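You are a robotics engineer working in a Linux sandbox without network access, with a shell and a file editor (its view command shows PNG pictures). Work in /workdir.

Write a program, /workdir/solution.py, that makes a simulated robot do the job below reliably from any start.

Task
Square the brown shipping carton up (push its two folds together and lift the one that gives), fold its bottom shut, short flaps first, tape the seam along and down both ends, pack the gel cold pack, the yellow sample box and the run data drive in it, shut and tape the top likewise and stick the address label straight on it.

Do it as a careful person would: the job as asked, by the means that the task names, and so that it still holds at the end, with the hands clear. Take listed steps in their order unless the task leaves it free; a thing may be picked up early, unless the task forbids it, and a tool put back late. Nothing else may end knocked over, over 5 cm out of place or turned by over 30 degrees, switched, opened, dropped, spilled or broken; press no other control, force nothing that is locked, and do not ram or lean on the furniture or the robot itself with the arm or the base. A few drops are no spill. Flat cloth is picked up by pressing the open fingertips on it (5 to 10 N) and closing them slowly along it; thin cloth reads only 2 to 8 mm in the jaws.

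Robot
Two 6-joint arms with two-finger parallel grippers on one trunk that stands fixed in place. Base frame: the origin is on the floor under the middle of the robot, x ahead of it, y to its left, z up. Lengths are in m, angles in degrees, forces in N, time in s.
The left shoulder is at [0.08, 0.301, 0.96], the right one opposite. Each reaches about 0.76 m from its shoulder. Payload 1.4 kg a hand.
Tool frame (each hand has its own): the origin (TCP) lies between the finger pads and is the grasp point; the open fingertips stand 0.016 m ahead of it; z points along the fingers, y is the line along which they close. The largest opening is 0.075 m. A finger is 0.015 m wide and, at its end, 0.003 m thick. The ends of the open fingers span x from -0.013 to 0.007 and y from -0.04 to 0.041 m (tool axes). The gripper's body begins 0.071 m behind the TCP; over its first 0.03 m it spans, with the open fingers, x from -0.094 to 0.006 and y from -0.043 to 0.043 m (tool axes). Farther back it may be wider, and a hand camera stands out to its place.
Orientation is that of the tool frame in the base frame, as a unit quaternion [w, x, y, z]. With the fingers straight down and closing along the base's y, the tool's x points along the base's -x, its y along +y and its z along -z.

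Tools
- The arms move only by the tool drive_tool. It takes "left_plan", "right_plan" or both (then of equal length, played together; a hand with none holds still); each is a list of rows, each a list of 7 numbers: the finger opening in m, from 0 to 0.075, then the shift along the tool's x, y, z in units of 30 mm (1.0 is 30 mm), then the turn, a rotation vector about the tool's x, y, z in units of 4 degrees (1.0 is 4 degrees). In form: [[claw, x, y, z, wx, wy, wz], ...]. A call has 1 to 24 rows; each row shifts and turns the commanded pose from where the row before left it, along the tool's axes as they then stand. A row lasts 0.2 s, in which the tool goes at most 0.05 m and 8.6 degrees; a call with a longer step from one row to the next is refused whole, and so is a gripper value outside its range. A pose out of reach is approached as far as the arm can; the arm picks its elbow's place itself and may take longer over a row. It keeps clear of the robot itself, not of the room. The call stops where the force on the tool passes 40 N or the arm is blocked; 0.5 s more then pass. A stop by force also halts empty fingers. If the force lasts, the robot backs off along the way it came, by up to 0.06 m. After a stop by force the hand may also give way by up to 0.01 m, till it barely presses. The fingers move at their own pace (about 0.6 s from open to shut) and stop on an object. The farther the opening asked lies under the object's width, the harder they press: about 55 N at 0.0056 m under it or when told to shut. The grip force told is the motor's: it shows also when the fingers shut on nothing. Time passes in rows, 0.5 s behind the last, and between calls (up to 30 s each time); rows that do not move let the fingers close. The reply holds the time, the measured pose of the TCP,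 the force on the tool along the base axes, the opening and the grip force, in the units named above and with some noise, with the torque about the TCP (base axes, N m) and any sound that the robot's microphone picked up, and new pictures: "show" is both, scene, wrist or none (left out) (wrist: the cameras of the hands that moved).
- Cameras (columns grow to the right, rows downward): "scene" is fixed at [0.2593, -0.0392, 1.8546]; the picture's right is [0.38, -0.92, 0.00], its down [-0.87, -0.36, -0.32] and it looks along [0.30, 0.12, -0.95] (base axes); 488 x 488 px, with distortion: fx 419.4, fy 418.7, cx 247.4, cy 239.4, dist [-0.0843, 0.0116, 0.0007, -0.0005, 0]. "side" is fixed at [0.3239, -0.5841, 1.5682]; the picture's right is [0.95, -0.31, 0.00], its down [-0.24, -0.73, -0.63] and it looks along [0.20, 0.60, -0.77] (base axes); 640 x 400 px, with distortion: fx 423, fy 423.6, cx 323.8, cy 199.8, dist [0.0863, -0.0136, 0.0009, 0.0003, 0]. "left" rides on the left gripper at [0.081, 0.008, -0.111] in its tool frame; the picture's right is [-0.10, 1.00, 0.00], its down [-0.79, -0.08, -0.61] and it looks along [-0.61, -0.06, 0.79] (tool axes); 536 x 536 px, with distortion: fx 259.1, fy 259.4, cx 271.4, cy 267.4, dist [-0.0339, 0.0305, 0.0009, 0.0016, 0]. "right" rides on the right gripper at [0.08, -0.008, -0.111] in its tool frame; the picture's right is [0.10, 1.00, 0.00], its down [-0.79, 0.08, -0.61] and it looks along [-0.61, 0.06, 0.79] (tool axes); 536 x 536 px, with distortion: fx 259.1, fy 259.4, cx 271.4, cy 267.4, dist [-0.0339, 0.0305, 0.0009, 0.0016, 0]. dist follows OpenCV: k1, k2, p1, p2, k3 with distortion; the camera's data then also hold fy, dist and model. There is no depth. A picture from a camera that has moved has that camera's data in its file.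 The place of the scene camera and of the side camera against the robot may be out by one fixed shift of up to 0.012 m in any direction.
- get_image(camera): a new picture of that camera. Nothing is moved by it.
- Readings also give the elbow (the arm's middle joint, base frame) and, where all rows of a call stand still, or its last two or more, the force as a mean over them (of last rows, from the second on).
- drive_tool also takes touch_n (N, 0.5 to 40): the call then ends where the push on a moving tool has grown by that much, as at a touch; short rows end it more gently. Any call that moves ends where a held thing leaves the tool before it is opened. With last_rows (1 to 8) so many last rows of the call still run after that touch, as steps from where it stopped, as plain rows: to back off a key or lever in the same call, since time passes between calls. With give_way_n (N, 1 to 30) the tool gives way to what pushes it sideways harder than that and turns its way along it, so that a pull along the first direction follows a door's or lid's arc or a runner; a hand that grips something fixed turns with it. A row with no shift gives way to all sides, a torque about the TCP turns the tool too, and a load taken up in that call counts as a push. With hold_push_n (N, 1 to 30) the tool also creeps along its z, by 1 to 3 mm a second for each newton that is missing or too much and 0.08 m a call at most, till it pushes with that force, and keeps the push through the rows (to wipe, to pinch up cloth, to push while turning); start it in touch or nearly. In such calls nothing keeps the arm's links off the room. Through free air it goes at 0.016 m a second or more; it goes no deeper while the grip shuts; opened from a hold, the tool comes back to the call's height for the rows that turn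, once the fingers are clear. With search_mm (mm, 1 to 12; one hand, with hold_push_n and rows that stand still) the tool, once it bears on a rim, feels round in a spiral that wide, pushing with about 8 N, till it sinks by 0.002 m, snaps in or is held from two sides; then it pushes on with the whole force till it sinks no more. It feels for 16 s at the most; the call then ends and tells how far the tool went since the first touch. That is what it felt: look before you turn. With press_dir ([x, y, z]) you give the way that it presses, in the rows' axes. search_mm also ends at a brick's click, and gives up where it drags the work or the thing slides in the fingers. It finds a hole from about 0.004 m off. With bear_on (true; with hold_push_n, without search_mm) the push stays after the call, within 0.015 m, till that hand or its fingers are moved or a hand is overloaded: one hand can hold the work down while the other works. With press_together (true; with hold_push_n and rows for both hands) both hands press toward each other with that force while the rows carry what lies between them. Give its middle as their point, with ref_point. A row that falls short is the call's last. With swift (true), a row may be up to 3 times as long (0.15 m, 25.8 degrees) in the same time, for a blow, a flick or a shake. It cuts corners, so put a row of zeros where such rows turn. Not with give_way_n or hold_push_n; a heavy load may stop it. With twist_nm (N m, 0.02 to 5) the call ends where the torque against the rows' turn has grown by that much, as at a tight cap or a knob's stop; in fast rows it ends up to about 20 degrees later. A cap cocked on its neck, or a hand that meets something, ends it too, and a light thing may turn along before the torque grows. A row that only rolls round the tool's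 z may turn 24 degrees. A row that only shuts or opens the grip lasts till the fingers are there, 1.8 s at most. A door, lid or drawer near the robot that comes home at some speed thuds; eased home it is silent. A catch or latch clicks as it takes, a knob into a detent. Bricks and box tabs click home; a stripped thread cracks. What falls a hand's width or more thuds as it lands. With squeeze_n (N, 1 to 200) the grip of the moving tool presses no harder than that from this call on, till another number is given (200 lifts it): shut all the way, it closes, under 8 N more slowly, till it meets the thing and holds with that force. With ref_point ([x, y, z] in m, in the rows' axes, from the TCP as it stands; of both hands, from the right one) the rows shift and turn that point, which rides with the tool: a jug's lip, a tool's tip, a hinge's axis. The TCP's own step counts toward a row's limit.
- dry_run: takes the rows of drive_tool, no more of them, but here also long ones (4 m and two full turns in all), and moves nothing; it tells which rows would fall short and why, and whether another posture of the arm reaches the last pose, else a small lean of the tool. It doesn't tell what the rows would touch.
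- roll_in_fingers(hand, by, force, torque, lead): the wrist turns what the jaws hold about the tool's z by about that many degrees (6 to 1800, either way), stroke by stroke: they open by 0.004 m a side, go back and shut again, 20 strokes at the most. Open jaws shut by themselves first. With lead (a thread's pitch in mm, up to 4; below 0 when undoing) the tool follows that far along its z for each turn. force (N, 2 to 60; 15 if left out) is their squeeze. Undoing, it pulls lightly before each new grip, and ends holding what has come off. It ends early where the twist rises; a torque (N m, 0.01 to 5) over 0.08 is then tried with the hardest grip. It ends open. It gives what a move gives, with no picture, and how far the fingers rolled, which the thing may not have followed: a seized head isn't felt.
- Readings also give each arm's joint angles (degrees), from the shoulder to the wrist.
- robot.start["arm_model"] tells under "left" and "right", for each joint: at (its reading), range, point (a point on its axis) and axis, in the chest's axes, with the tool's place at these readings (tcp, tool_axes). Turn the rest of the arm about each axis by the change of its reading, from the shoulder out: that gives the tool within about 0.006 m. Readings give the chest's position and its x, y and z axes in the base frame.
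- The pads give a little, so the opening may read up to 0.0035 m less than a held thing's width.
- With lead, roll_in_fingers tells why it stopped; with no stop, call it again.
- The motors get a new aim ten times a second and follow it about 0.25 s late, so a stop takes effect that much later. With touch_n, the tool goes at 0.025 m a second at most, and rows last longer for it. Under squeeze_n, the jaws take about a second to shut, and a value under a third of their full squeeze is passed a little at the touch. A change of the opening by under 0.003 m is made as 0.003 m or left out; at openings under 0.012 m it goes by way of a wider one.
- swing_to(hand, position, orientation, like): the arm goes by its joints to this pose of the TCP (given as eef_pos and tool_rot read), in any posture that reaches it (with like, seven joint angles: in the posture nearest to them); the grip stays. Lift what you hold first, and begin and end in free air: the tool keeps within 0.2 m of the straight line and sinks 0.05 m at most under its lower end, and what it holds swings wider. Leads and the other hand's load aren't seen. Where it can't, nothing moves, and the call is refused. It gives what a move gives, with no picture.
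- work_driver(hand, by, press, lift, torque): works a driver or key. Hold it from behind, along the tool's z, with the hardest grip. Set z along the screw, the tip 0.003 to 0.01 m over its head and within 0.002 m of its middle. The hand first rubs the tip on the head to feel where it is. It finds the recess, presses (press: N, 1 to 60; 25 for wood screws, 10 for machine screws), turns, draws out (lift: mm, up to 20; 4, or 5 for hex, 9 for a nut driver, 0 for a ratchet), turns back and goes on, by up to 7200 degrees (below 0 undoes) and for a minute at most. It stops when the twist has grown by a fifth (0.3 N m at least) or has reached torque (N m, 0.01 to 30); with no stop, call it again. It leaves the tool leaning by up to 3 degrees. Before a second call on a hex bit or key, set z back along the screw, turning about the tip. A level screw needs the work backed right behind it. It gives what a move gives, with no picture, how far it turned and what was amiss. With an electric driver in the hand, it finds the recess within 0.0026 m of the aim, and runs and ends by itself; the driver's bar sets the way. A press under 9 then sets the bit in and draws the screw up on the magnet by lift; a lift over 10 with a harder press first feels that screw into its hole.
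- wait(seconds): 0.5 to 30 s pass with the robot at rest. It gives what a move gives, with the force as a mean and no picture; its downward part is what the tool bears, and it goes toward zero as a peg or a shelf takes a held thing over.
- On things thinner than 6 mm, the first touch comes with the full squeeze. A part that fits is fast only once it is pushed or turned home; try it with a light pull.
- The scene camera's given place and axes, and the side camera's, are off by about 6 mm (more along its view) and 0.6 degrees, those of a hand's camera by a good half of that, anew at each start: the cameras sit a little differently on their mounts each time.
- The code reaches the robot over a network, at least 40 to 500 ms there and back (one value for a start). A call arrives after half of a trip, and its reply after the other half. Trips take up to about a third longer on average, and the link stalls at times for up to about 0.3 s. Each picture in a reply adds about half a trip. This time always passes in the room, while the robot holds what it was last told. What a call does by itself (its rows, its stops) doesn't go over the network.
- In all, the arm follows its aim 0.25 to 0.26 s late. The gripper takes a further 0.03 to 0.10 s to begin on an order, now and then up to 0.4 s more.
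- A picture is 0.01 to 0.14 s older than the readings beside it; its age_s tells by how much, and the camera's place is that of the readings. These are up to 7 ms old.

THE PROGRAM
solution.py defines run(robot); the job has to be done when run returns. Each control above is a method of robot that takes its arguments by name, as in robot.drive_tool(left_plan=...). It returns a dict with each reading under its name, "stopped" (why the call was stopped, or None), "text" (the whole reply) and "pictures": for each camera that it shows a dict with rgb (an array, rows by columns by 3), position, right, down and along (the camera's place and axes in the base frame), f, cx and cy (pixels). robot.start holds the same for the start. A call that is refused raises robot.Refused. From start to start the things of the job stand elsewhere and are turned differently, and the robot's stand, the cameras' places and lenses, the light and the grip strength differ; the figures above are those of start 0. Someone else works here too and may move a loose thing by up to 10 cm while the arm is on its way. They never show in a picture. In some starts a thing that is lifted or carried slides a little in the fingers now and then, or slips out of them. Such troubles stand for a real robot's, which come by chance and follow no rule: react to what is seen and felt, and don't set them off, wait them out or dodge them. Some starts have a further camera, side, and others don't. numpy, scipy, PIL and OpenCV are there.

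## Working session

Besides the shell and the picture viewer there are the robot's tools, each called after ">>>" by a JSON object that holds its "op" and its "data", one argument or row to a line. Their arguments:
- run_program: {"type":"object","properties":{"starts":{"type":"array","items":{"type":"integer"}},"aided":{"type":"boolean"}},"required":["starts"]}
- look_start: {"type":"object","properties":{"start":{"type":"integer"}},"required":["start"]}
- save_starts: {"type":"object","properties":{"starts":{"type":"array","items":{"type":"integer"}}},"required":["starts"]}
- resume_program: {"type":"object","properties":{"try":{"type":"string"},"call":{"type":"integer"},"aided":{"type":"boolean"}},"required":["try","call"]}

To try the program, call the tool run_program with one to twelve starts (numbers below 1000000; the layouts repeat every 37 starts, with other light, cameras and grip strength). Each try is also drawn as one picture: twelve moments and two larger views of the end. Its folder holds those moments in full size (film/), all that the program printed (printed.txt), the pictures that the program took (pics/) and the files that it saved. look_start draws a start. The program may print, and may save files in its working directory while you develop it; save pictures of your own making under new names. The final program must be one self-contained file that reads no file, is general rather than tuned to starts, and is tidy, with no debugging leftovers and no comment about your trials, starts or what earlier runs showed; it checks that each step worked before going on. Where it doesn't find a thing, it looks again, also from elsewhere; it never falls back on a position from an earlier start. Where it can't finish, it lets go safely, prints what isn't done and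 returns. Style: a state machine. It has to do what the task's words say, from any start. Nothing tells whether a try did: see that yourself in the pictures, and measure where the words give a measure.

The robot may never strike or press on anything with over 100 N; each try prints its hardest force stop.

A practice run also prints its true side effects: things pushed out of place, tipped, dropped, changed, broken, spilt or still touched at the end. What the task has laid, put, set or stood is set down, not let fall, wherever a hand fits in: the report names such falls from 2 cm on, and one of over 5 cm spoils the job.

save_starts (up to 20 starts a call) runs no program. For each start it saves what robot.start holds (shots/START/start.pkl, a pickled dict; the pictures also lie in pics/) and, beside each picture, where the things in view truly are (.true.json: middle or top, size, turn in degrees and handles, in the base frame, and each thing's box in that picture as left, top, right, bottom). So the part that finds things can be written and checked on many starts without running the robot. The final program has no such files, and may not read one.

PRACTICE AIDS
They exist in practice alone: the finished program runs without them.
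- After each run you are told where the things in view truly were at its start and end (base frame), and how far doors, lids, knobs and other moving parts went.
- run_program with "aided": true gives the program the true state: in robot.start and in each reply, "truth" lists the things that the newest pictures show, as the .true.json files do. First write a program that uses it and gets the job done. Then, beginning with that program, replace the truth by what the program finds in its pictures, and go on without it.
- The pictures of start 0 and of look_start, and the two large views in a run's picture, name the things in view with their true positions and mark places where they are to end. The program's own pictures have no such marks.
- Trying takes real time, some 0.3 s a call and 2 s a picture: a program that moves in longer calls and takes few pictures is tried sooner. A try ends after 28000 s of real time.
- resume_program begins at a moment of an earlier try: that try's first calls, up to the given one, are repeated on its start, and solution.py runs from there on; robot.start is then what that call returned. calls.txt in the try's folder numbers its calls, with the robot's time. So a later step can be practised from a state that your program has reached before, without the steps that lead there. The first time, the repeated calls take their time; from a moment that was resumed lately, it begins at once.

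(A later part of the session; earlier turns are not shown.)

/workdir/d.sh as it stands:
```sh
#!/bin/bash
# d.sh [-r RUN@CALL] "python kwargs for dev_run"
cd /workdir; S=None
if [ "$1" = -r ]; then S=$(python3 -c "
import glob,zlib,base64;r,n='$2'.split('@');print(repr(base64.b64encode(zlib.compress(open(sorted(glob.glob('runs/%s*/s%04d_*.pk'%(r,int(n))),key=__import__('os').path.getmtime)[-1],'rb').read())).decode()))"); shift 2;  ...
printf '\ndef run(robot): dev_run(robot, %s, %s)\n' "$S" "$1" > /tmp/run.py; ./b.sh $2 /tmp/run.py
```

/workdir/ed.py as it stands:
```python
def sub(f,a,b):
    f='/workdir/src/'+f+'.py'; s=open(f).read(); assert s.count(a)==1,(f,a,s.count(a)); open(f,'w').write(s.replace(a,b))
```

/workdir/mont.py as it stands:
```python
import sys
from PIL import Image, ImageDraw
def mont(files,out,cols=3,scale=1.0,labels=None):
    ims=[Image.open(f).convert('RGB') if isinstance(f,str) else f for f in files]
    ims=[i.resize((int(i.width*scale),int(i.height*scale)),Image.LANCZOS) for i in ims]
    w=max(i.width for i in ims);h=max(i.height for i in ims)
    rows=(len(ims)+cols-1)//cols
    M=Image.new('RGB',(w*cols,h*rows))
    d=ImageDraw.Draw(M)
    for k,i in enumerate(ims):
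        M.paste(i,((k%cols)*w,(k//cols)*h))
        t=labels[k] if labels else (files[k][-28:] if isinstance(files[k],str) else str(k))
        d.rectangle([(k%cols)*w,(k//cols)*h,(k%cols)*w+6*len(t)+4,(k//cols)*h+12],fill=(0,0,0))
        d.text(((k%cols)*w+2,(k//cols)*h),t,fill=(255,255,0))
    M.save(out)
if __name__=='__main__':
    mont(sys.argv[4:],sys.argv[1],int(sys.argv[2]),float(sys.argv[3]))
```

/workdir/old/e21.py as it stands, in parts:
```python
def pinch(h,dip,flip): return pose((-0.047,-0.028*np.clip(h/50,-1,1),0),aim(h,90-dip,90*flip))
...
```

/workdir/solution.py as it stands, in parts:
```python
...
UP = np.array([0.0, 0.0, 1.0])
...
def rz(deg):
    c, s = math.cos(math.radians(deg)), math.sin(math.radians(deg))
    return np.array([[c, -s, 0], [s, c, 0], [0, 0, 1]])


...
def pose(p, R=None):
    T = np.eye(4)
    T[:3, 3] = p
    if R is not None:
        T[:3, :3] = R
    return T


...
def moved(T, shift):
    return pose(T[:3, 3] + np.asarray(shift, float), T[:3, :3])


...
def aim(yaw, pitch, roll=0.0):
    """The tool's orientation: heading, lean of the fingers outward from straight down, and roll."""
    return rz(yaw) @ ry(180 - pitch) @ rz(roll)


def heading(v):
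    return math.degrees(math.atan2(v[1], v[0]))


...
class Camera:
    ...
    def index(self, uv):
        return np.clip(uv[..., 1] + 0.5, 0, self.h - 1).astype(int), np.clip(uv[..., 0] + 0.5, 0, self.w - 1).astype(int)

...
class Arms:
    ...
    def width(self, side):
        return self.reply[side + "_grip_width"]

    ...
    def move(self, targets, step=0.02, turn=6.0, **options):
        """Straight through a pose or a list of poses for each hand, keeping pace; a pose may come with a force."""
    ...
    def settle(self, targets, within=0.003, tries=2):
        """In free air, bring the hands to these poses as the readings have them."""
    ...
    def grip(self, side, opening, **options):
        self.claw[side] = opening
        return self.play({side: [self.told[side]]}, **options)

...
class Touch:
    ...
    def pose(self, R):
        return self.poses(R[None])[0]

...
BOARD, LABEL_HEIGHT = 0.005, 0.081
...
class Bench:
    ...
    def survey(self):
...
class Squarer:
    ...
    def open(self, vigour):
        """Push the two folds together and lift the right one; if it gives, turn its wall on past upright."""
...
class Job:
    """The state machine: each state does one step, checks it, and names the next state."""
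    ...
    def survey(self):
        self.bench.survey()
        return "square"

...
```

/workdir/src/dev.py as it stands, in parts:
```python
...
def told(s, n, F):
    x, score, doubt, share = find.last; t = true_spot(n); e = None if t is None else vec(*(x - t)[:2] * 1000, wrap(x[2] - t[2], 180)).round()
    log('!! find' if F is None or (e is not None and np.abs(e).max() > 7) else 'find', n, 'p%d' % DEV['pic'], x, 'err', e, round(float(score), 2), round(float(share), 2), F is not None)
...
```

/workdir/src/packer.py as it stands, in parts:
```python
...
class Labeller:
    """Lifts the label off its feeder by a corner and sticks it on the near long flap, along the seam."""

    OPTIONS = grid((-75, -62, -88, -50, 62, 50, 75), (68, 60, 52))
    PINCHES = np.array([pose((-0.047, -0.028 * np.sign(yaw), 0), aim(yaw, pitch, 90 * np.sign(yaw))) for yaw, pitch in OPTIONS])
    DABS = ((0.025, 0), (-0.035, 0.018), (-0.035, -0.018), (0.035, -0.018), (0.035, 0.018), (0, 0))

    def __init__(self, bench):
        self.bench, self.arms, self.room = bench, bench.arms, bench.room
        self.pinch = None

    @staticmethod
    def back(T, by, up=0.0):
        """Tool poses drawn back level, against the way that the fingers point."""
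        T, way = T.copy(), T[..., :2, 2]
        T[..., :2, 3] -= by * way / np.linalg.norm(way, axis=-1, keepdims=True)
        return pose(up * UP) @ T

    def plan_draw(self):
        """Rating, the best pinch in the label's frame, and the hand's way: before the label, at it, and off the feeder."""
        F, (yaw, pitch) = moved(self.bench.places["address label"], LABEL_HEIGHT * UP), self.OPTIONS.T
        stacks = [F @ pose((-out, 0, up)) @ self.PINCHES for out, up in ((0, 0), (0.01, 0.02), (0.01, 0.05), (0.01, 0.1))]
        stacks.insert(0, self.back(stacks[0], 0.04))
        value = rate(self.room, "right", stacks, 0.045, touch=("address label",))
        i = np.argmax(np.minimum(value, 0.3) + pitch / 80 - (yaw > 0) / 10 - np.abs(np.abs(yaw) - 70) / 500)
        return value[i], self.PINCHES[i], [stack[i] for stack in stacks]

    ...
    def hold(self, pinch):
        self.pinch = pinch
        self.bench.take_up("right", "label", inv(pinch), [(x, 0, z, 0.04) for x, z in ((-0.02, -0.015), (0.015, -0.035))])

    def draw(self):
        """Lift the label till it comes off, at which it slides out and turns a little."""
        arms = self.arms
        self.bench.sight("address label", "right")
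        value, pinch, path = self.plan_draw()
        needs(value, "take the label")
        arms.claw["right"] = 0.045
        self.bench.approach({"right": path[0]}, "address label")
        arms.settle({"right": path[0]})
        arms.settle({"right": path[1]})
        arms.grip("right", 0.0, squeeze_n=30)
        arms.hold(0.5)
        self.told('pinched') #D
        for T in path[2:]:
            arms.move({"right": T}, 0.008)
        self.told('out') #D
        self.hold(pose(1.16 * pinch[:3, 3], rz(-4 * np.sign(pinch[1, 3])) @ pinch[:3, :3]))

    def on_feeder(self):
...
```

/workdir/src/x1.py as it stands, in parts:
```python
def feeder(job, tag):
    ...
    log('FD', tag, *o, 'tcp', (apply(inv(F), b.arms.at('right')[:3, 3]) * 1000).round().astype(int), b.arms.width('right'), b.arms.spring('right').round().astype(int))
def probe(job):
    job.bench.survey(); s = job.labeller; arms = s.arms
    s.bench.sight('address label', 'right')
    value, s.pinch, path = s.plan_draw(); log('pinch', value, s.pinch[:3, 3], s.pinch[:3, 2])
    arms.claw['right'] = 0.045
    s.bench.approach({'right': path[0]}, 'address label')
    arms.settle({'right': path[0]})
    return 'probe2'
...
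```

```bash
cd /workdir && PYTHONPATH=. python3 - <<'EOF'
from ed import sub
sub('packer', "pose((-0.047, -0.028 * np.sign(yaw), 0), aim(", "pose((-0.05, -0.034 * np.sign(yaw), 0), aim(")
sub('packer', "for out, up in ((0, 0), (0.01, 0.02), (0.01, 0.05), (0.01, 0.1))]", "for out, up in ((0, 0.009), (0.007, 0.027), (0.007, 0.05), (0.007, 0.1))]")
sub('packer', "stacks.insert(0, self.back(stacks[0], 0.04))", "stacks.insert(0, self.back(stacks[0], 0.034))")
sub('packer', '''        """Lift the label till it comes off, at which it slides out and turns a little."""
''', '''        """Pinch the label with the very fingertips: if it is wedged deeper in the slanting jaws, the feeder comes along."""
''')
sub('packer', '''        arms.settle({"right": path[1]})
        arms.grip("right", 0.0, squeeze_n=30)
        arms.hold(0.5)
        self.told('pinched') #D
        for T in path[2:]:
            arms.move({"right": T}, 0.008)
        self.told('out') #D
        self.hold(pose(1.16 * pinch[:3, 3], rz(-4 * np.sign(pinch[1, 3])) @ pinch[:3, :3]))
''', '''        for short in (0, 0.005, 0.01):
            arms.grip("right", 0.04)
            arms.settle({"right": self.back(path[1], short)})
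            arms.grip("right", 0.0, squeeze_n=30)
            arms.hold(0.5)
            self.told('pinched') #D
            if arms.width("right") < 0.003:
                break
        for T in path[2:]:
            arms.move({"right": self.back(T, short)}, 0.008)
        self.told('out') #D
        self.hold(self.back(pinch, short))
''')
s=open('src/x1.py').read()
s=s[:s.index('def probe(')]+'''Labeller.told = lambda s, tag: feeder(DEV['job'], tag)
def probe(job):
    job.bench.survey(); return 'probe2'
def probe2(job):
    s = job.labeller; arms = s.arms
    s.draw(); log('pinch', s.pinch[:3, 3], round(heading(s.pinch[:3, 2])), s.pinch[2, 2])
    T = moved(s.bench.places['address label'], LABEL_HEIGHT * UP) @ pose((0.04, -0.015 * np.sign(s.pinch[1, 3]), 0)) @ s.pinch
    arms.settle({'right': s.back(T, 0, 0.1)}); arms.move({'right': s.back(T, 0, 0.008)}, 0.008); arms.grip('right', 0.012); feeder(job, 'laid')
    return 'done'
Job.probe, Job.probe2 = probe, probe2
'''
open('src/x1.py','w').write(s)
EOF
./d.sh "first='probe', again=1" src/x1.py && python3 -c "import ast;ast.parse(open('solution.py').read())"
```

```text
(no output)
```

>>> {"op": "run_program", "data": {
  "starts": [310,256,305,218,214,291,306,313],
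  "aided": true
}}

```text
start 310: the program ran to its end; ended at 146 s after 77 calls; force stops 0; side effects: parcel label feed is still touched; parcel label is still touched; picture: runs/133_start310/film.png
truly, at the start (base frame, m): brown shipping carton middle [0.39, 0.223, 0.742], turned -66.0 degrees; gel cold pack middle [0.412, 0.591, 0.757], turned 136.0 degrees; brown shipping carton inside top [0.349, 0.205, 0.828], turned -66.0 degrees; yellow sample box middle [0.341, 0.533, 0.765], turned 132.0 degrees; run data drive middle [0.27, 0.474, 0.754], turned 129.0 degrees; address label middle [0.406, -0.328, 0.821], turned -83.0 degrees; brown shipping carton back bottom flap middle [0.373, 0.029, 0.752], turned to 0.0 degrees (shut 90.0, open 0.0); brown shipping carton right bottom flap middle [0.391, -0.001, 0.745], turned to -0.0 degrees (shut 90.0, open 0.0); brown shipping carton front bottom flap middle [0.304, 0.185, 0.742], turned to 0.0 degrees (shut 90.0, open 0.0); brown shipping carton left bottom flap middle [0.293, 0.218, 0.749], turned to 0.0 degrees (shut 90.0, open 0.0); outgoing goods board middle [0.341, 0.533, 0.742], turned 129.0 degrees; brown shipping carton left wall middle [0.376, 0.255, 0.749], turned to 2.0 degrees (shut 90.0, open 0.0); brown shipping carton back wall middle [0.459, 0.068, 0.752], turned to 178.0 degrees (shut 90.0, open 0.0); brown shipping carton left top flap middle [0.458, 0.291, 0.749], turned to 0.0 degrees (shut 90.0, open 0.0); brown shipping carton front top flap middle [0.476, 0.261, 0.742], turned to 0.0 degrees (shut 90.0, open 0.0); blue tape gun middle [0.43, -0.17, 0.774], turned 17.0 degrees
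truly, at the end (base frame, m): brown shipping carton middle [0.39, 0.223, 0.742], turned -66.0 degrees; gel cold pack middle [0.412, 0.591, 0.757], turned 136.0 degrees; brown shipping carton inside top [0.349, 0.205, 0.828], turned -66.0 degrees; yellow sample box middle [0.341, 0.533, 0.765], turned 132.0 degrees; run data drive middle [0.27, 0.474, 0.754], turned 129.0 degrees; address label middle [0.447, -0.342, 0.82], turned -85.0 degrees; label feeder middle [0.432, -0.325, 0.782], turned -82.0 degrees; packing tool board middle [0.451, -0.247, 0.742], turned -83.0 degrees; blue tape gun middle [0.43, -0.17, 0.774], turned 17.0 degrees; outgoing goods board middle [0.341, 0.533, 0.742], turned 129.0 degrees; brown shipping carton right bottom flap middle [0.391, -0.001, 0.745], turned to -0.0 degrees (shut 90.0, open 0.0); brown shipping carton back bottom flap middle [0.373, 0.029, 0.752], turned to 0.0 degrees (shut 90.0, open 0.0); brown shipping carton left wall middle [0.376, 0.255, 0.749], turned to 2.0 degrees (shut 90.0, open 0.0); brown shipping carton left bottom flap middle [0.293, 0.218, 0.749], turned to 0.0 degrees (shut 90.0, open 0.0); brown shipping carton left top flap middle [0.458, 0.291, 0.749], turned to 0.0 degrees (shut 90.0, open 0.0); brown shipping carton back wall middle [0.459, 0.068, 0.752], turned to 178.0 degrees (shut 90.0, open 0.0)
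truly, parts that move: brown shipping carton back bottom flap turns from 90 (shut) to 0 (open) degrees: 0 at the start, 0 to 0 on the way, 0 at the end; brown shipping carton right bottom flap turns from 90 (shut) to 0 (open) degrees: -0 at the start, -0 to -0 on the way, -0 at the end; brown shipping carton front bottom flap turns from 90 (shut) to 0 (open) degrees: 0 at the start, 0 to 0 on the way, 0 at the end; brown shipping carton left bottom flap turns from 90 (shut) to 0 (open) degrees: 0 at the start, 0 to 0 on the way, 0 at the end; brown shipping carton left wall turns from 90 (shut) to 0 (open) degrees: 2 at the start, 2 to 2 on the way, 2 at the end; brown shipping carton back wall turns from 90 (shut) to 0 (open) degrees: 178 at the start, 178 to 178 on the way, 178 at the end; brown shipping carton left top flap turns from 90 (shut) to 0 (open) degrees: 0 at the start, 0 to 0 on the way, 0 at the end; brown shipping carton front top flap turns from 90 (shut) to 0 (open) degrees: 0 at the start, 0 to 0 on the way, 0 at the end

start 256: the program ran to its end; ended at 119 s after 72 calls; force stops 0; side effects: parcel label feed is still touched; parcel label is still touched; picture: runs/133_start256/film.png
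truly, at the start (base frame, m): brown shipping carton middle [0.406, 0.135, 0.742], turned -85.0 degrees; gel cold pack middle [0.516, 0.445, 0.757], turned 84.0 degrees; brown shipping carton inside top [0.361, 0.131, 0.828], turned -85.0 degrees; yellow sample box middle [0.427, 0.466, 0.765], turned 80.0 degrees; run data drive middle [0.337, 0.487, 0.754], turned 76.0 degrees; address label middle [0.407, -0.405, 0.821], turned -96.0 degrees; brown shipping carton back bottom flap middle [0.326, -0.042, 0.752], turned to 0.0 degrees (shut 90.0, open 0.0); brown shipping carton front bottom flap middle [0.312, 0.127, 0.742], turned to 0.0 degrees (shut 90.0, open 0.0); brown shipping carton back wall middle [0.419, -0.035, 0.752], turned to 178.0 degrees (shut 90.0, open 0.0); brown shipping carton left bottom flap middle [0.313, 0.162, 0.749], turned to 0.0 degrees (shut 90.0, open 0.0); brown shipping carton left wall middle [0.403, 0.17, 0.749], turned to 2.0 degrees (shut 90.0, open 0.0); brown shipping carton back top flap middle [0.513, -0.027, 0.752], turned to 0.0 degrees (shut 90.0, open 0.0); brown shipping carton right top flap middle [0.512, -0.063, 0.745], turned to -0.0 degrees (shut 90.0, open 0.0); outgoing goods board middle [0.427, 0.466, 0.742], turned 77.0 degrees; brown shipping carton front top flap middle [0.499, 0.142, 0.742], turned to 0.0 degrees (shut 90.0, open 0.0); brown shipping carton left top flap middle [0.493, 0.177, 0.749], turned to 0.0 degrees (shut 90.0, open 0.0)
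truly, at the end (base frame, m): brown shipping carton middle [0.406, 0.135, 0.742], turned -85.0 degrees; gel cold pack middle [0.516, 0.445, 0.757], turned 84.0 degrees; brown shipping carton inside top [0.361, 0.131, 0.828], turned -85.0 degrees; yellow sample box middle [0.427, 0.466, 0.765], turned 80.0 degrees; run data drive middle [0.337, 0.487, 0.754], turned 76.0 degrees; address label middle [0.442, -0.425, 0.82], turned -99.0 degrees; label feeder middle [0.433, -0.408, 0.782], turned -96.0 degrees; packing tool board middle [0.47, -0.336, 0.742], turned -96.0 degrees; blue tape gun middle [0.466, -0.256, 0.774], turned 4.0 degrees; outgoing goods board middle [0.427, 0.466, 0.742], turned 77.0 degrees; brown shipping carton right top flap middle [0.512, -0.063, 0.745], turned to -0.0 degrees (shut 90.0, open 0.0); brown shipping carton back bottom flap middle [0.326, -0.042, 0.752], turned to 0.0 degrees (shut 90.0, open 0.0); brown shipping carton back wall middle [0.419, -0.035, 0.752], turned to 178.0 degrees (shut 90.0, open 0.0); brown shipping carton back top flap middle [0.513, -0.027, 0.752], turned to 0.0 degrees (shut 90.0, open 0.0); brown shipping carton left bottom flap middle [0.313, 0.162, 0.749], turned to 0.0 degrees (shut 90.0, open 0.0); brown shipping carton left wall middle [0.403, 0.17, 0.749], turned to 2.0 degrees (shut 90.0, open 0.0)
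truly, parts that move: brown shipping carton back bottom flap turns from 90 (shut) to 0 (open) degrees: 0 at the start, 0 to 0 on the way, 0 at the end; brown shipping carton front bottom flap turns from 90 (shut) to 0 (open) degrees: 0 at the start, 0 to 0 on the way, 0 at the end; brown shipping carton back wall turns from 90 (shut) to 0 (open) degrees: 178 at the start, 178 to 178 on the way, 178 at the end; brown shipping carton left bottom flap turns from 90 (shut) to 0 (open) degrees: 0 at the start, 0 to 0 on the way, 0 at the end; brown shipping carton left wall turns from 90 (shut) to 0 (open) degrees: 2 at the start, 2 to 2 on the way, 2 at the end; brown shipping carton back top flap turns from 90 (shut) to 0 (open) degrees: 0 at the start, 0 to 0 on the way, 0 at the end; brown shipping carton right top flap turns from 90 (shut) to 0 (open) degrees: -0 at the start, -0 to -0 on the way, -0 at the end; brown shipping carton front top flap turns from 90 (shut) to 0 (open) degrees: 0 at the start, 0 to 0 on the way, 0 at the end

start 305: the program ran to its end; ended at 127 s after 71 calls; force stops 0; side effects: parcel label feed is still touched; parcel label is still touched; picture: runs/133_start305/film.png
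truly, at the start (base frame, m): brown shipping carton middle [0.45, -0.016, 0.742], turned -91.0 degrees; gel cold pack middle [0.51, 0.203, 0.757], turned 25.0 degrees; brown shipping carton inside top [0.406, -0.015, 0.828], turned -91.0 degrees; yellow sample box middle [0.481, 0.29, 0.765], turned 21.0 degrees; run data drive middle [0.453, 0.378, 0.754], turned 17.0 degrees; address label middle [0.33, -0.529, 0.821], turned -94.0 degrees; brown shipping carton back bottom flap middle [0.353, -0.184, 0.752], turned to 0.0 degrees (shut 90.0, open 0.0); brown shipping carton front bottom flap middle [0.356, -0.014, 0.742], turned to 0.0 degrees (shut 90.0, open 0.0); brown shipping carton left bottom flap middle [0.361, 0.021, 0.749], turned to 0.0 degrees (shut 90.0, open 0.0); brown shipping carton right bottom flap middle [0.356, -0.219, 0.745], turned to -0.0 degrees (shut 90.0, open 0.0); brown shipping carton back wall middle [0.447, -0.185, 0.752], turned to 178.0 degrees (shut 90.0, open 0.0); brown shipping carton left wall middle [0.451, 0.019, 0.749], turned to 2.0 degrees (shut 90.0, open 0.0); brown shipping carton back top flap middle [0.54, -0.187, 0.752], turned to 0.0 degrees (shut 90.0, open 0.0); brown shipping carton front top flap middle [0.544, -0.018, 0.742], turned to 0.0 degrees (shut 90.0, open 0.0); brown shipping carton left top flap middle [0.541, 0.018, 0.749], turned to 0.0 degrees (shut 90.0, open 0.0); blue tape gun middle [0.384, -0.378, 0.774], turned 6.0 degrees
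truly, at the end (base frame, m): brown shipping carton middle [0.45, -0.016, 0.742], turned -91.0 degrees; gel cold pack middle [0.51, 0.203, 0.757], turned 25.0 degrees; brown shipping carton inside top [0.406, -0.015, 0.828], turned -91.0 degrees; yellow sample box middle [0.481, 0.29, 0.765], turned 21.0 degrees; run data drive middle [0.453, 0.378, 0.754], turned 17.0 degrees; address label middle [0.383, -0.551, 0.821], turned -90.0 degrees; label feeder middle [0.357, -0.533, 0.782], turned -94.0 degrees; packing tool board middle [0.39, -0.459, 0.742], turned -94.0 degrees; blue tape gun middle [0.385, -0.379, 0.774], turned 6.0 degrees; brown shipping carton right bottom flap middle [0.356, -0.219, 0.745], turned to -0.0 degrees (shut 90.0, open 0.0); brown shipping carton back bottom flap middle [0.353, -0.184, 0.752], turned to 0.0 degrees (shut 90.0, open 0.0); brown shipping carton back wall middle [0.447, -0.185, 0.752], turned to 178.0 degrees (shut 90.0, open 0.0); brown shipping carton back top flap middle [0.54, -0.187, 0.752], turned to 0.0 degrees (shut 90.0, open 0.0); outgoing goods board middle [0.481, 0.29, 0.742], turned 18.0 degrees
truly, parts that move: brown shipping carton back bottom flap turns from 90 (shut) to 0 (open) degrees: 0 at the start, 0 to 0 on the way, 0 at the end; brown shipping carton front bottom flap turns from 90 (shut) to 0 (open) degrees: 0 at the start, 0 to 0 on the way, 0 at the end; brown shipping carton left bottom flap turns from 90 (shut) to 0 (open) degrees: 0 at the start, 0 to 0 on the way, 0 at the end; brown shipping carton right bottom flap turns from 90 (shut) to 0 (open) degrees: -0 at the start, -0 to -0 on the way, -0 at the end; brown shipping carton back wall turns from 90 (shut) to 0 (open) degrees: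 178 at the start, 178 to 178 on the way, 178 at the end; brown shipping carton left wall turns from 90 (shut) to 0 (open) degrees: 2 at the start, 2 to 2 on the way, 2 at the end; brown shipping carton back top flap turns from 90 (shut) to 0 (open) degrees: 0 at the start, 0 to 0 on the way, 0 at the end; brown shipping carton front top flap turns from 90 (shut) to 0 (open) degrees: 0 at the start, 0 to 0 on the way, 0 at the end

start 218: the program ran to its end; ended at 123 s after 68 calls; force stops 0; side effects: parcel label is still touched; picture: runs/133_start218/film.png
truly, at the start (base frame, m): brown shipping carton middle [0.433, 0.112, 0.742], turned -99.0 degrees; gel cold pack middle [0.355, 0.402, 0.757], turned -26.0 degrees; brown shipping carton inside top [0.389, 0.119, 0.828], turned -99.0 degrees; yellow sample box middle [0.404, 0.479, 0.765], turned -29.0 degrees; run data drive middle [0.453, 0.557, 0.754], turned -33.0 degrees; address label middle [0.318, -0.442, 0.821], turned -89.0 degrees; brown shipping carton back bottom flap middle [0.314, -0.041, 0.752], turned to 0.0 degrees (shut 90.0, open 0.0); brown shipping carton back wall middle [0.407, -0.056, 0.752], turned to 178.0 degrees (shut 90.0, open 0.0); brown shipping carton front bottom flap middle [0.34, 0.127, 0.742], turned to 0.0 degrees (shut 90.0, open 0.0); brown shipping carton left bottom flap middle [0.35, 0.161, 0.749], turned to 0.0 degrees (shut 90.0, open 0.0); brown shipping carton left wall middle [0.438, 0.147, 0.749], turned to 2.0 degrees (shut 90.0, open 0.0); brown shipping carton back top flap middle [0.5, -0.07, 0.752], turned to 0.0 degrees (shut 90.0, open 0.0); outgoing goods board middle [0.404, 0.479, 0.742], turned -32.0 degrees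; brown shipping carton front top flap middle [0.526, 0.098, 0.742], turned to 0.0 degrees (shut 90.0, open 0.0); blue tape gun middle [0.36, -0.287, 0.774], turned 11.0 degrees; brown shipping carton left top flap middle [0.527, 0.133, 0.749], turned to 0.0 degrees (shut 90.0, open 0.0)
truly, at the end (base frame, m): brown shipping carton middle [0.433, 0.112, 0.742], turned -99.0 degrees; gel cold pack middle [0.355, 0.402, 0.757], turned -26.0 degrees; brown shipping carton inside top [0.389, 0.119, 0.828], turned -99.0 degrees; yellow sample box middle [0.404, 0.479, 0.765], turned -29.0 degrees; run data drive middle [0.453, 0.557, 0.754], turned -33.0 degrees; address label middle [0.306, -0.427, 0.829], turned -77.0 degrees; label feeder middle [0.344, -0.441, 0.782], turned -89.0 degrees; packing tool board middle [0.372, -0.366, 0.742], turned -89.0 degrees; blue tape gun middle [0.36, -0.287, 0.774], turned 11.0 degrees; outgoing goods board middle [0.404, 0.479, 0.742], turned -32.0 degrees; brown shipping carton right wall middle [0.402, -0.091, 0.745], turned to 2.0 degrees (shut 90.0, open 0.0); brown shipping carton back wall middle [0.407, -0.056, 0.752], turned to 178.0 degrees (shut 90.0, open 0.0); brown shipping carton back bottom flap middle [0.314, -0.041, 0.752], turned to 0.0 degrees (shut 90.0, open 0.0); brown shipping carton left bottom flap middle [0.35, 0.161, 0.749], turned to 0.0 degrees (shut 90.0, open 0.0); brown shipping carton back top flap middle [0.5, -0.07, 0.752], turned to 0.0 degrees (shut 90.0, open 0.0)
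truly, parts that move: brown shipping carton back bottom flap turns from 90 (shut) to 0 (open) degrees: 0 at the start, 0 to 0 on the way, 0 at the end; brown shipping carton back wall turns from 90 (shut) to 0 (open) degrees: 178 at the start, 178 to 178 on the way, 178 at the end; brown shipping carton front bottom flap turns from 90 (shut) to 0 (open) degrees: 0 at the start, 0 to 0 on the way, 0 at the end; brown shipping carton left bottom flap turns from 90 (shut) to 0 (open) degrees: 0 at the start, 0 to 0 on the way, 0 at the end; brown shipping carton left wall turns from 90 (shut) to 0 (open) degrees: 2 at the start, 2 to 2 on the way, 2 at the end; brown shipping carton back top flap turns from 90 (shut) to 0 (open) degrees: 0 at the start, 0 to 0 on the way, 0 at the end; brown shipping carton front top flap turns from 90 (shut) to 0 (open) degrees: 0 at the start, 0 to 0 on the way, 0 at the end; brown shipping carton left top flap turns from 90 (shut) to 0 (open) degrees: 0 at the start, 0 to 0 on the way, 0 at the end

start 214: the program ran to its end; ended at 133 s after 69 calls; force stops 0; side effects: parcel label feed is still touched; parcel label is still touched; picture: runs/133_start214/film.png
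truly, at the start (base frame, m): gel cold pack middle [0.456, 0.405, 0.757], turned -174.0 degrees; brown shipping carton inside top [0.406, -0.009, 0.828], turned -104.0 degrees; yellow sample box middle [0.454, 0.313, 0.765], turned -178.0 degrees; run data drive middle [0.453, 0.221, 0.754], turned 178.0 degrees; address label middle [0.335, -0.543, 0.821], turned -92.0 degrees; brown shipping carton back bottom flap middle [0.316, -0.161, 0.752], turned to 0.0 degrees (shut 90.0, open 0.0); brown shipping carton right bottom flap middle [0.312, -0.196, 0.745], turned to -0.0 degrees (shut 90.0, open 0.0); brown shipping carton left bottom flap middle [0.371, 0.037, 0.749], turned to 0.0 degrees (shut 90.0, open 0.0); brown shipping carton back wall middle [0.407, -0.184, 0.752], turned to 178.0 degrees (shut 90.0, open 0.0); brown shipping carton front bottom flap middle [0.358, 0.003, 0.742], turned to 0.0 degrees (shut 90.0, open 0.0); brown shipping carton right wall middle [0.399, -0.218, 0.745], turned to 2.0 degrees (shut 90.0, open 0.0); brown shipping carton left wall middle [0.458, 0.014, 0.749], turned to 2.0 degrees (shut 90.0, open 0.0); outgoing goods board middle [0.454, 0.313, 0.742], turned 179.0 degrees; brown shipping carton back top flap middle [0.498, -0.207, 0.752], turned to 0.0 degrees (shut 90.0, open 0.0); brown shipping carton left top flap middle [0.545, -0.008, 0.749], turned to 0.0 degrees (shut 90.0, open 0.0); blue tape gun middle [0.384, -0.39, 0.774], turned 8.0 degrees
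truly, at the end (base frame, m): gel cold pack middle [0.456, 0.405, 0.757], turned -174.0 degrees; brown shipping carton inside top [0.406, -0.009, 0.828], turned -104.0 degrees; yellow sample box middle [0.454, 0.313, 0.765], turned -178.0 degrees; run data drive middle [0.453, 0.221, 0.754], turned 178.0 degrees; address label middle [0.388, -0.563, 0.822], turned -86.0 degrees; label feeder middle [0.362, -0.548, 0.782], turned -91.0 degrees; packing tool board middle [0.393, -0.472, 0.742], turned -92.0 degrees; blue tape gun middle [0.384, -0.392, 0.774], turned 8.0 degrees; brown shipping carton right bottom flap middle [0.312, -0.196, 0.745], turned to -0.0 degrees (shut 90.0, open 0.0); brown shipping carton back wall middle [0.407, -0.184, 0.752], turned to 178.0 degrees (shut 90.0, open 0.0); brown shipping carton back top flap middle [0.498, -0.207, 0.752], turned to 0.0 degrees (shut 90.0, open 0.0); brown shipping carton back bottom flap middle [0.316, -0.161, 0.752], turned to 0.0 degrees (shut 90.0, open 0.0); outgoing goods board middle [0.454, 0.313, 0.742], turned 179.0 degrees
truly, parts that move: brown shipping carton back bottom flap turns from 90 (shut) to 0 (open) degrees: 0 at the start, 0 to 0 on the way, 0 at the end; brown shipping carton right bottom flap turns from 90 (shut) to 0 (open) degrees: -0 at the start, -0 to -0 on the way, -0 at the end; brown shipping carton left bottom flap turns from 90 (shut) to 0 (open) degrees: 0 at the start, 0 to 0 on the way, 0 at the end; brown shipping carton back wall turns from 90 (shut) to 0 (open) degrees: 178 at the start, 178 to 178 on the way, 178 at the end; brown shipping carton front bottom flap turns from 90 (shut) to 0 (open) degrees: 0 at the start, 0 to 0 on the way, 0 at the end; brown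 shipping carton right wall turns from 90 (shut) to 0 (open) degrees: 2 at the start, 2 to 2 on the way, 2 at the end; brown shipping carton left wall turns from 90 (shut) to 0 (open) degrees: 2 at the start, 2 to 2 on the way, 2 at the end; brown shipping carton back top flap turns from 90 (shut) to 0 (open) degrees: 0 at the start, 0 to 0 on the way, 0 at the end

start 291: the program ran to its end; ended at 138 s after 69 calls; force stops 0; side effects: parcel label is still touched; picture: runs/133_start291/film.png
truly, at the start (base frame, m): brown shipping carton middle [0.423, 0.151, 0.742], turned -87.0 degrees; gel cold pack middle [0.347, 0.422, 0.757], turned -63.0 degrees; brown shipping carton inside top [0.379, 0.148, 0.828], turned -87.0 degrees; yellow sample box middle [0.433, 0.454, 0.765], turned -67.0 degrees; run data drive middle [0.519, 0.486, 0.754], turned -70.0 degrees; address label middle [0.284, -0.37, 0.821], turned -97.0 degrees; brown shipping carton back bottom flap middle [0.339, -0.024, 0.752], turned to 0.0 degrees (shut 90.0, open 0.0); brown shipping carton right bottom flap middle [0.345, -0.059, 0.745], turned to -0.0 degrees (shut 90.0, open 0.0); outgoing goods board middle [0.433, 0.454, 0.742], turned -70.0 degrees; brown shipping carton front bottom flap middle [0.329, 0.146, 0.742], turned to 0.0 degrees (shut 90.0, open 0.0); brown shipping carton back wall middle [0.433, -0.019, 0.752], turned to 178.0 degrees (shut 90.0, open 0.0); brown shipping carton left bottom flap middle [0.331, 0.181, 0.749], turned to 0.0 degrees (shut 90.0, open 0.0); brown shipping carton left wall middle [0.421, 0.186, 0.749], turned to 2.0 degrees (shut 90.0, open 0.0); blue tape gun middle [0.346, -0.223, 0.774], turned 3.0 degrees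; brown shipping carton back top flap middle [0.526, -0.013, 0.752], turned to 0.0 degrees (shut 90.0, open 0.0); brown shipping carton right top flap middle [0.525, -0.049, 0.745], turned to -0.0 degrees (shut 90.0, open 0.0)
truly, at the end (base frame, m): brown shipping carton middle [0.423, 0.151, 0.742], turned -87.0 degrees; gel cold pack middle [0.347, 0.422, 0.757], turned -63.0 degrees; brown shipping carton inside top [0.379, 0.148, 0.828], turned -87.0 degrees; yellow sample box middle [0.433, 0.454, 0.765], turned -67.0 degrees; run data drive middle [0.519, 0.486, 0.754], turned -70.0 degrees; address label middle [0.33, -0.373, 0.82], turned -108.0 degrees; label feeder middle [0.309, -0.373, 0.782], turned -97.0 degrees; packing tool board middle [0.348, -0.303, 0.742], turned -97.0 degrees; blue tape gun middle [0.346, -0.223, 0.774], turned 3.0 degrees; outgoing goods board middle [0.433, 0.454, 0.742], turned -70.0 degrees; brown shipping carton right bottom flap middle [0.345, -0.059, 0.745], turned to -0.0 degrees (shut 90.0, open 0.0); brown shipping carton back bottom flap middle [0.339, -0.024, 0.752], turned to 0.0 degrees (shut 90.0, open 0.0); brown shipping carton left bottom flap middle [0.331, 0.181, 0.749], turned to 0.0 degrees (shut 90.0, open 0.0); brown shipping carton back wall middle [0.433, -0.019, 0.752], turned to 178.0 degrees (shut 90.0, open 0.0); brown shipping carton left wall middle [0.421, 0.186, 0.749], turned to 2.0 degrees (shut 90.0, open 0.0); brown shipping carton right top flap middle [0.525, -0.049, 0.745], turned to -0.0 degrees (shut 90.0, open 0.0)
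truly, parts that move: brown shipping carton back bottom flap turns from 90 (shut) to 0 (open) degrees: 0 at the start, 0 to 0 on the way, 0 at the end; brown shipping carton right bottom flap turns from 90 (shut) to 0 (open) degrees: -0 at the start, -0 to -0 on the way, -0 at the end; brown shipping carton front bottom flap turns from 90 (shut) to 0 (open) degrees: 0 at the start, 0 to 0 on the way, 0 at the end; brown shipping carton back wall turns from 90 (shut) to 0 (open) degrees: 178 at the start, 178 to 178 on the way, 178 at the end; brown shipping carton left bottom flap turns from 90 (shut) to 0 (open) degrees: 0 at the start, 0 to 0 on the way, 0 at the end; brown shipping carton left wall turns from 90 (shut) to 0 (open) degrees: 2 at the start, 2 to 2 on the way, 2 at the end; brown shipping carton back top flap turns from 90 (shut) to 0 (open) degrees: 0 at the start, 0 to 0 on the way, 0 at the end; brown shipping carton right top flap turns from 90 (shut) to 0 (open) degrees: -0 at the start, -0 to -0 on the way, -0 at the end

start 306: the program ran to its end; ended at 153 s after 75 calls; force stops 0; side effects: parcel label feed is still touched; parcel label is still touched; picture: runs/133_start306/film.png
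truly, at the start (base frame, m): brown shipping carton middle [0.51, 0.068, 0.742], turned -92.0 degrees; gel cold pack middle [0.471, 0.462, 0.757], turned 176.0 degrees; brown shipping carton inside top [0.466, 0.069, 0.828], turned -92.0 degrees; yellow sample box middle [0.454, 0.372, 0.765], turned 173.0 degrees; run data drive middle [0.438, 0.281, 0.754], turned 169.0 degrees; address label middle [0.503, -0.495, 0.821], turned -87.0 degrees; brown shipping carton back bottom flap middle [0.412, -0.099, 0.752], turned to 0.0 degrees (shut 90.0, open 0.0); brown shipping carton right bottom flap middle [0.415, -0.134, 0.745], turned to -0.0 degrees (shut 90.0, open 0.0); brown shipping carton front bottom flap middle [0.417, 0.071, 0.742], turned to 0.0 degrees (shut 90.0, open 0.0); brown shipping carton left bottom flap middle [0.421, 0.106, 0.749], turned to 0.0 degrees (shut 90.0, open 0.0); outgoing goods board middle [0.454, 0.372, 0.742], turned 170.0 degrees; brown shipping carton back wall middle [0.506, -0.102, 0.752], turned to 178.0 degrees (shut 90.0, open 0.0); brown shipping carton left wall middle [0.511, 0.103, 0.749], turned to 2.0 degrees (shut 90.0, open 0.0); brown shipping carton back top flap middle [0.599, -0.104, 0.752], turned to 0.0 degrees (shut 90.0, open 0.0); brown shipping carton front top flap middle [0.604, 0.066, 0.742], turned to 0.0 degrees (shut 90.0, open 0.0); brown shipping carton left top flap middle [0.601, 0.101, 0.749], turned to 0.0 degrees (shut 90.0, open 0.0)
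truly, at the end (base frame, m): brown shipping carton middle [0.51, 0.068, 0.742], turned -92.0 degrees; gel cold pack middle [0.471, 0.462, 0.757], turned 176.0 degrees; brown shipping carton inside top [0.466, 0.069, 0.828], turned -92.0 degrees; yellow sample box middle [0.454, 0.372, 0.765], turned 173.0 degrees; run data drive middle [0.438, 0.281, 0.754], turned 169.0 degrees; address label middle [0.541, -0.509, 0.82], turned -90.0 degrees; label feeder middle [0.529, -0.494, 0.782], turned -87.0 degrees; packing tool board middle [0.555, -0.417, 0.742], turned -87.0 degrees; blue tape gun middle [0.541, -0.339, 0.774], turned 13.0 degrees; brown shipping carton right bottom flap middle [0.415, -0.134, 0.745], turned to -0.0 degrees (shut 90.0, open 0.0); outgoing goods board middle [0.454, 0.372, 0.742], turned 170.0 degrees; brown shipping carton back wall middle [0.506, -0.102, 0.752], turned to 178.0 degrees (shut 90.0, open 0.0); brown shipping carton back bottom flap middle [0.412, -0.099, 0.752], turned to 0.0 degrees (shut 90.0, open 0.0); brown shipping carton back top flap middle [0.599, -0.104, 0.752], turned to 0.0 degrees (shut 90.0, open 0.0)
truly, parts that move: brown shipping carton back bottom flap turns from 90 (shut) to 0 (open) degrees: 0 at the start, 0 to 0 on the way, 0 at the end; brown shipping carton right bottom flap turns from 90 (shut) to 0 (open) degrees: -0 at the start, -0 to -0 on the way, -0 at the end; brown shipping carton front bottom flap turns from 90 (shut) to 0 (open) degrees: 0 at the start, 0 to 0 on the way, 0 at the end; brown shipping carton left bottom flap turns from 90 (shut) to 0 (open) degrees: 0 at the start, 0 to 0 on the way, 0 at the end; brown shipping carton back wall turns from 90 (shut) to 0 (open) degrees: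 178 at the start, 178 to 178 on the way, 178 at the end; brown shipping carton left wall turns from 90 (shut) to 0 (open) degrees: 2 at the start, 2 to 2 on the way, 2 at the end; brown shipping carton back top flap turns from 90 (shut) to 0 (open) degrees: 0 at the start, 0 to 0 on the way, 0 at the end; brown shipping carton front top flap turns from 90 (shut) to 0 (open) degrees: 0 at the start, 0 to 0 on the way, 0 at the end

start 313: the program ran to its end; ended at 119 s after 78 calls; force stops 0; side effects: parcel label feed is still touched; parcel label is still touched; picture: runs/133_start313/film.png
truly, at the start (base frame, m): brown shipping carton middle [0.463, 0.097, 0.742], turned -97.0 degrees; gel cold pack middle [0.388, 0.363, 0.757], turned -80.0 degrees; brown shipping carton inside top [0.419, 0.102, 0.828], turned -97.0 degrees; yellow sample box middle [0.479, 0.368, 0.765], turned -84.0 degrees; run data drive middle [0.571, 0.374, 0.754], turned -87.0 degrees; address label middle [0.382, -0.42, 0.821], turned -89.0 degrees; brown shipping carton back bottom flap middle [0.349, -0.06, 0.752], turned to 0.0 degrees (shut 90.0, open 0.0); brown shipping carton right bottom flap middle [0.349, -0.096, 0.745], turned to -0.0 degrees (shut 90.0, open 0.0); brown shipping carton left bottom flap middle [0.378, 0.143, 0.749], turned to 0.0 degrees (shut 90.0, open 0.0); brown shipping carton back wall middle [0.442, -0.072, 0.752], turned to 178.0 degrees (shut 90.0, open 0.0); brown shipping carton front bottom flap middle [0.37, 0.108, 0.742], turned to 0.0 degrees (shut 90.0, open 0.0); outgoing goods board middle [0.479, 0.368, 0.742], turned -87.0 degrees; brown shipping carton left wall middle [0.467, 0.132, 0.749], turned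 to 2.0 degrees (shut 90.0, open 0.0); brown shipping carton back top flap middle [0.535, -0.083, 0.752], turned to 0.0 degrees (shut 90.0, open 0.0); blue tape gun middle [0.424, -0.265, 0.774], turned 11.0 degrees; brown shipping carton left top flap middle [0.557, 0.121, 0.749], turned to 0.0 degrees (shut 90.0, open 0.0)
truly, at the end (base frame, m): brown shipping carton middle [0.463, 0.097, 0.742], turned -97.0 degrees; gel cold pack middle [0.388, 0.363, 0.757], turned -80.0 degrees; brown shipping carton inside top [0.419, 0.102, 0.828], turned -97.0 degrees; yellow sample box middle [0.479, 0.368, 0.765], turned -84.0 degrees; run data drive middle [0.571, 0.374, 0.754], turned -87.0 degrees; address label middle [0.417, -0.435, 0.82], turned -97.0 degrees; label feeder middle [0.408, -0.42, 0.782], turned -89.0 degrees; packing tool board middle [0.436, -0.344, 0.742], turned -89.0 degrees; blue tape gun middle [0.424, -0.265, 0.774], turned 11.0 degrees; brown shipping carton right bottom flap middle [0.349, -0.096, 0.745], turned to -0.0 degrees (shut 90.0, open 0.0); brown shipping carton back wall middle [0.442, -0.072, 0.752], turned to 178.0 degrees (shut 90.0, open 0.0); brown shipping carton back bottom flap middle [0.349, -0.06, 0.752], turned to 0.0 degrees (shut 90.0, open 0.0); brown shipping carton back top flap middle [0.535, -0.083, 0.752], turned to 0.0 degrees (shut 90.0, open 0.0); outgoing goods board middle [0.479, 0.368, 0.742], turned -87.0 degrees; brown shipping carton left bottom flap middle [0.378, 0.143, 0.749], turned to 0.0 degrees (shut 90.0, open 0.0)
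truly, parts that move: brown shipping carton back bottom flap turns from 90 (shut) to 0 (open) degrees: 0 at the start, 0 to 0 on the way, 0 at the end; brown shipping carton right bottom flap turns from 90 (shut) to 0 (open) degrees: -0 at the start, -0 to -0 on the way, -0 at the end; brown shipping carton left bottom flap turns from 90 (shut) to 0 (open) degrees: 0 at the start, 0 to 0 on the way, 0 at the end; brown shipping carton back wall turns from 90 (shut) to 0 (open) degrees: 178 at the start, 178 to 178 on the way, 178 at the end; brown shipping carton front bottom flap turns from 90 (shut) to 0 (open) degrees: 0 at the start, 0 to 0 on the way, 0 at the end; brown shipping carton left wall turns from 90 (shut) to 0 (open) degrees: 2 at the start, 2 to 2 on the way, 2 at the end; brown shipping carton back top flap turns from 90 (shut) to 0 (open) degrees: 0 at the start, 0 to 0 on the way, 0 at the end; brown shipping carton left top flap turns from 90 (shut) to 0 (open) degrees: 0 at the start, 0 to 0 on the way, 0 at the end
```

```bash
cd /workdir; for d in runs/133_*; do echo $d; grep "FD\|pinch\|!!\|>>\|probe2\|take the label" $d/log.txt | cut -c1-200; done; cp old/final_c21a.py solution.py
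```

```text
runs/133_start214
STATE probe2 #43 sim 95 real 145 cpu 5
rating take the label 0.581
FD pinched feeder [30, -1, 42] 1 t 0 a 0  label [28, -6, 83] 6 t 7 a 0 tcp [-40, 26, 93] 0.0 [-1, 8, 1]
FD out feeder [30, -1, 42] 1 t 0 a 0  label [11, 2, 162] 9 t 47 a 0 tcp [-52, 27, 186] 0.0 [-1, 10, 2]
pinch [-0.05, 0.034, 0.0] -88 -0.375
FD laid feeder [30, -1, 42] 1 t 0 a 0  label [57, -15, 82] 6 t 2 a 0 tcp [-11, 17, 94] 0.012 [0, 1, -2]
runs/133_start218
STATE probe2 #45 sim 87 real 124 cpu 4
rating take the label 0.545
FD pinched feeder [25, 2, 42] 0 t 0 a 0  label [-1, 2, 81] 0 t 0 a 0 tcp [-45, -29, 104] 0.0 [0, 1, -4]
FD out feeder [25, 2, 42] 0 t 0 a 0  label [-21, -6, 136] 18 t 58 a 0 tcp [-55, -31, 182] 0.0 [-1, -1, 1]
pinch [-0.05, -0.034, 0.0] 50 -0.616
  >>#67 ["right hand out of reach, approached as far as the arm can: row 1 (row 1: the arm can't take that pose from this posture; short by 0.0 m and 4.0 degrees)"]
FD laid feeder [25, 2, 42] 0 t 0 a 0  label [-13, 17, 89] 12 t 169 a 0 tcp [-12, -11, 107] 0.012 [2, 2, -7]
runs/133_start256
STATE probe2 #45 sim 88 real 137 cpu 4
rating take the label 0.613
FD pinched feeder [26, 2, 42] 0 t 0 a 0  label [0, 2, 82] 0 t 4 a 0 tcp [-52, 35, 81] 0.011 [-1, 1, 3]
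FD pinched feeder [26, 2, 42] 0 t 0 a 0  label [-2, -1, 80] -2 t 0 a 0 tcp [-51, 37, 94] 0.0 [0, 0, -1]
FD out feeder [26, 2, 42] 0 t 0 a 0  label [-15, 8, 149] -7 t 54 a 0 tcp [-58, 37, 181] 0.0 [-1, 1, 0]
pinch [-0.051, 0.039, 0.0] -75 -0.375
FD laid feeder [26, 2, 42] 0 t 0 a 0  label [37, -14, 80] -3 t 0 a 0 tcp [-12, 23, 94] 0.012 [0, 0, -1]
runs/133_start291
STATE probe2 #46 sim 104 real 161 cpu 5
rating take the label 0.43
FD pinched feeder [25, 2, 42] 0 t 0 a 0  label [5, -2, 80] -11 t 0 a 0 tcp [-50, -27, 100] 0.0 [0, -1, -2]
FD out feeder [25, 2, 42] 0 t 0 a 0  label [-7, -17, 144] -8 t 54 a 0 tcp [-56, -32, 182] 0.0 [-1, -2, 1]
pinch [-0.05, -0.034, 0.0] 75 -0.616
FD laid feeder [25, 2, 42] 0 t 0 a 0  label [45, 5, 80] -11 t 0 a 0 tcp [-10, -19, 99] 0.012 [1, 2, -3]
runs/133_start305
STATE probe2 #45 sim 93 real 140 cpu 5
rating take the label 0.678
FD pinched feeder [26, 0, 42] 0 t 0 a 0  label [21, -5, 83] 4 t 7 a 0 tcp [-42, 28, 95] 0.0 [-1, 6, 0]
FD out feeder [26, 0, 42] 0 t 0 a 0  label [6, 0, 160] 5 t 48 a 0 tcp [-51, 26, 186] 0.0 [-2, 10, 1]
pinch [-0.05, 0.034, 0.0] -88 -0.375
FD laid feeder [26, 0, 42] 0 t 0 a 0  label [54, -16, 81] 4 t 1 a 0 tcp [-9, 17, 96] 0.012 [-1, 1, -2]
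runs/133_start306
STATE probe2 #44 sim 105 real 138 cpu 4
rating take the label 0.608
FD pinched feeder [26, -1, 43] 0 t 0 a 0  label [0, -1, 82] 0 t 4 a 0 tcp [-50, 36, 82] 0.009 [1, -1, 2]
FD pinched feeder [26, -1, 42] 0 t 0 a 0  label [-4, -4, 81] -4 t 2 a 0 tcp [-52, 38, 95] 0.0 [-1, 0, -2]
FD out feeder [26, -1, 42] 0 t 0 a 0  label [-18, 6, 149] -7 t 54 a 0 tcp [-60, 39, 183] 0.0 [0, 0, -1]
pinch [-0.051, 0.039, 0.0] -75 -0.375
FD laid feeder [26, -1, 42] 0 t 0 a 0  label [38, -17, 80] -3 t 0 a 0 tcp [-11, 24, 94] 0.012 [0, 0, -1]
runs/133_start310
STATE probe2 #49 sim 109 real 155 cpu 6
rating take the label 0.598
FD pinched feeder [23, 0, 43] 0 t 0 a 0  label [-4, -1, 82] -1 t 4 a 0 tcp [-53, 37, 82] 0.009 [1, -1, 1]
FD pinched feeder [23, 0, 42] 0 t 0 a 0  label [-6, -2, 80] -3 t 0 a 0 tcp [-53, 39, 95] 0.0 [2, -1, -2]
FD out feeder [23, 0, 42] 0 t 0 a 0  label [-17, 6, 148] -7 t 54 a 0 tcp [-58, 39, 182] 0.0 [1, 0, -1]
pinch [-0.051, 0.039, 0.0] -75 -0.375
FD laid feeder [23, 0, 42] 0 t 0 a 0  label [36, -19, 80] -3 t 0 a 0 tcp [-13, 22, 95] 0.012 [1, 0, -2]
runs/133_start313
  >>#29 ["right hand out of reach, approached as far as the arm can: row 3 (row 3: the arm would meet the robot's body; short by 0.005 m and 0.0 degrees)"]
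STATE probe2 #46 sim 84 real 118 cpu 6
rating take the label 0.626
FD pinched feeder [22, 1, 43] 0 t 0 a 0  label [-4, 2, 82] 0 t 4 a 0 tcp [-52, 36, 82] 0.01 [0, 0, 3]
FD pinched feeder [22, 1, 43] 0 t 0 a 0  label [-7, 0, 82] -7 t 4 a 0 tcp [-52, 42, 82] 0.009 [1, 0, 2]
FD pinched feeder [22, 1, 42] 0 t 0 a 0  label [-10, -2, 80] -9 t 0 a 0 tcp [-52, 42, 95] 0.0 [1, -1, -2]
FD out feeder [22, 1, 42] 0 t 0 a 0  label [-24, 7, 148] -14 t 55 a 0 tcp [-60, 42, 183] 0.0 [0, 1, 0]
pinch [-0.053, 0.044, 0.0] -75 -0.375
FD laid feeder [22, 1, 42] 0 t 0 a 0  label [31, -14, 80] -8 t 0 a 0 tcp [-13, 28, 94] 0.012 [0, 0, -1]
```

```bash
cd /workdir && grep -n "^TIP\|FINGER\|^HAND\|^HEEL" -A1 src/kin.py src/room.py src/eyes.py src/cam.py | cut -c1-260 | head -30; grep -n "address label" -A6 src/things.py | cut -c1-220 | head -24; ls runs/133_start313/p0[2-4]*.png | xargs -n1 basename | tr '\n' ' '; python3 - <<'EOF'
from PIL import Image
from mont import mont
a=Image.open('runs/129_start310/pics/718_right.png').crop((160,110,360,310)).resize((600,600),Image.LANCZOS)
b=Image.open('runs/129_start310/pics/725_right.png').crop((160,140,360,340)).resize((600,600),Image.LANCZOS)
mont([a,b],'v/a.png',2,1)
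EOF
```

```text
src/kin.py:16:TIP = np.array([0.0, 0.0, 0.016])
src/kin.py-17-WRIST_TO_TCP = np.array([0.044, 0.0, 0.1663])
--
src/room.py:4:HEEL = slice(10, 12)
src/room.py-5-
119:THINGS = {**GOODS, "flat carton": flat_carton(), "tape gun": tape_gun(), "leaflet": leaflet(), "address label": fed_label(),
120-          "tool board": Thing(bulk=[((0.055, 0.075, 0), (0.34, 0.29, 2 * BOARD))]),
121-          "goods board": Thing(bulk=[((0, 0, 0), (0.18, 0.28, 2 * BOARD))])}
p020_right.png p021_left.png p022_right.png p023_right.png p024_scene.png p025_side.png p026_scene.png p027_side.png p028_right.png p029_side.png p030_side.png p031_side.png p032_side.png p033_side.png 
```

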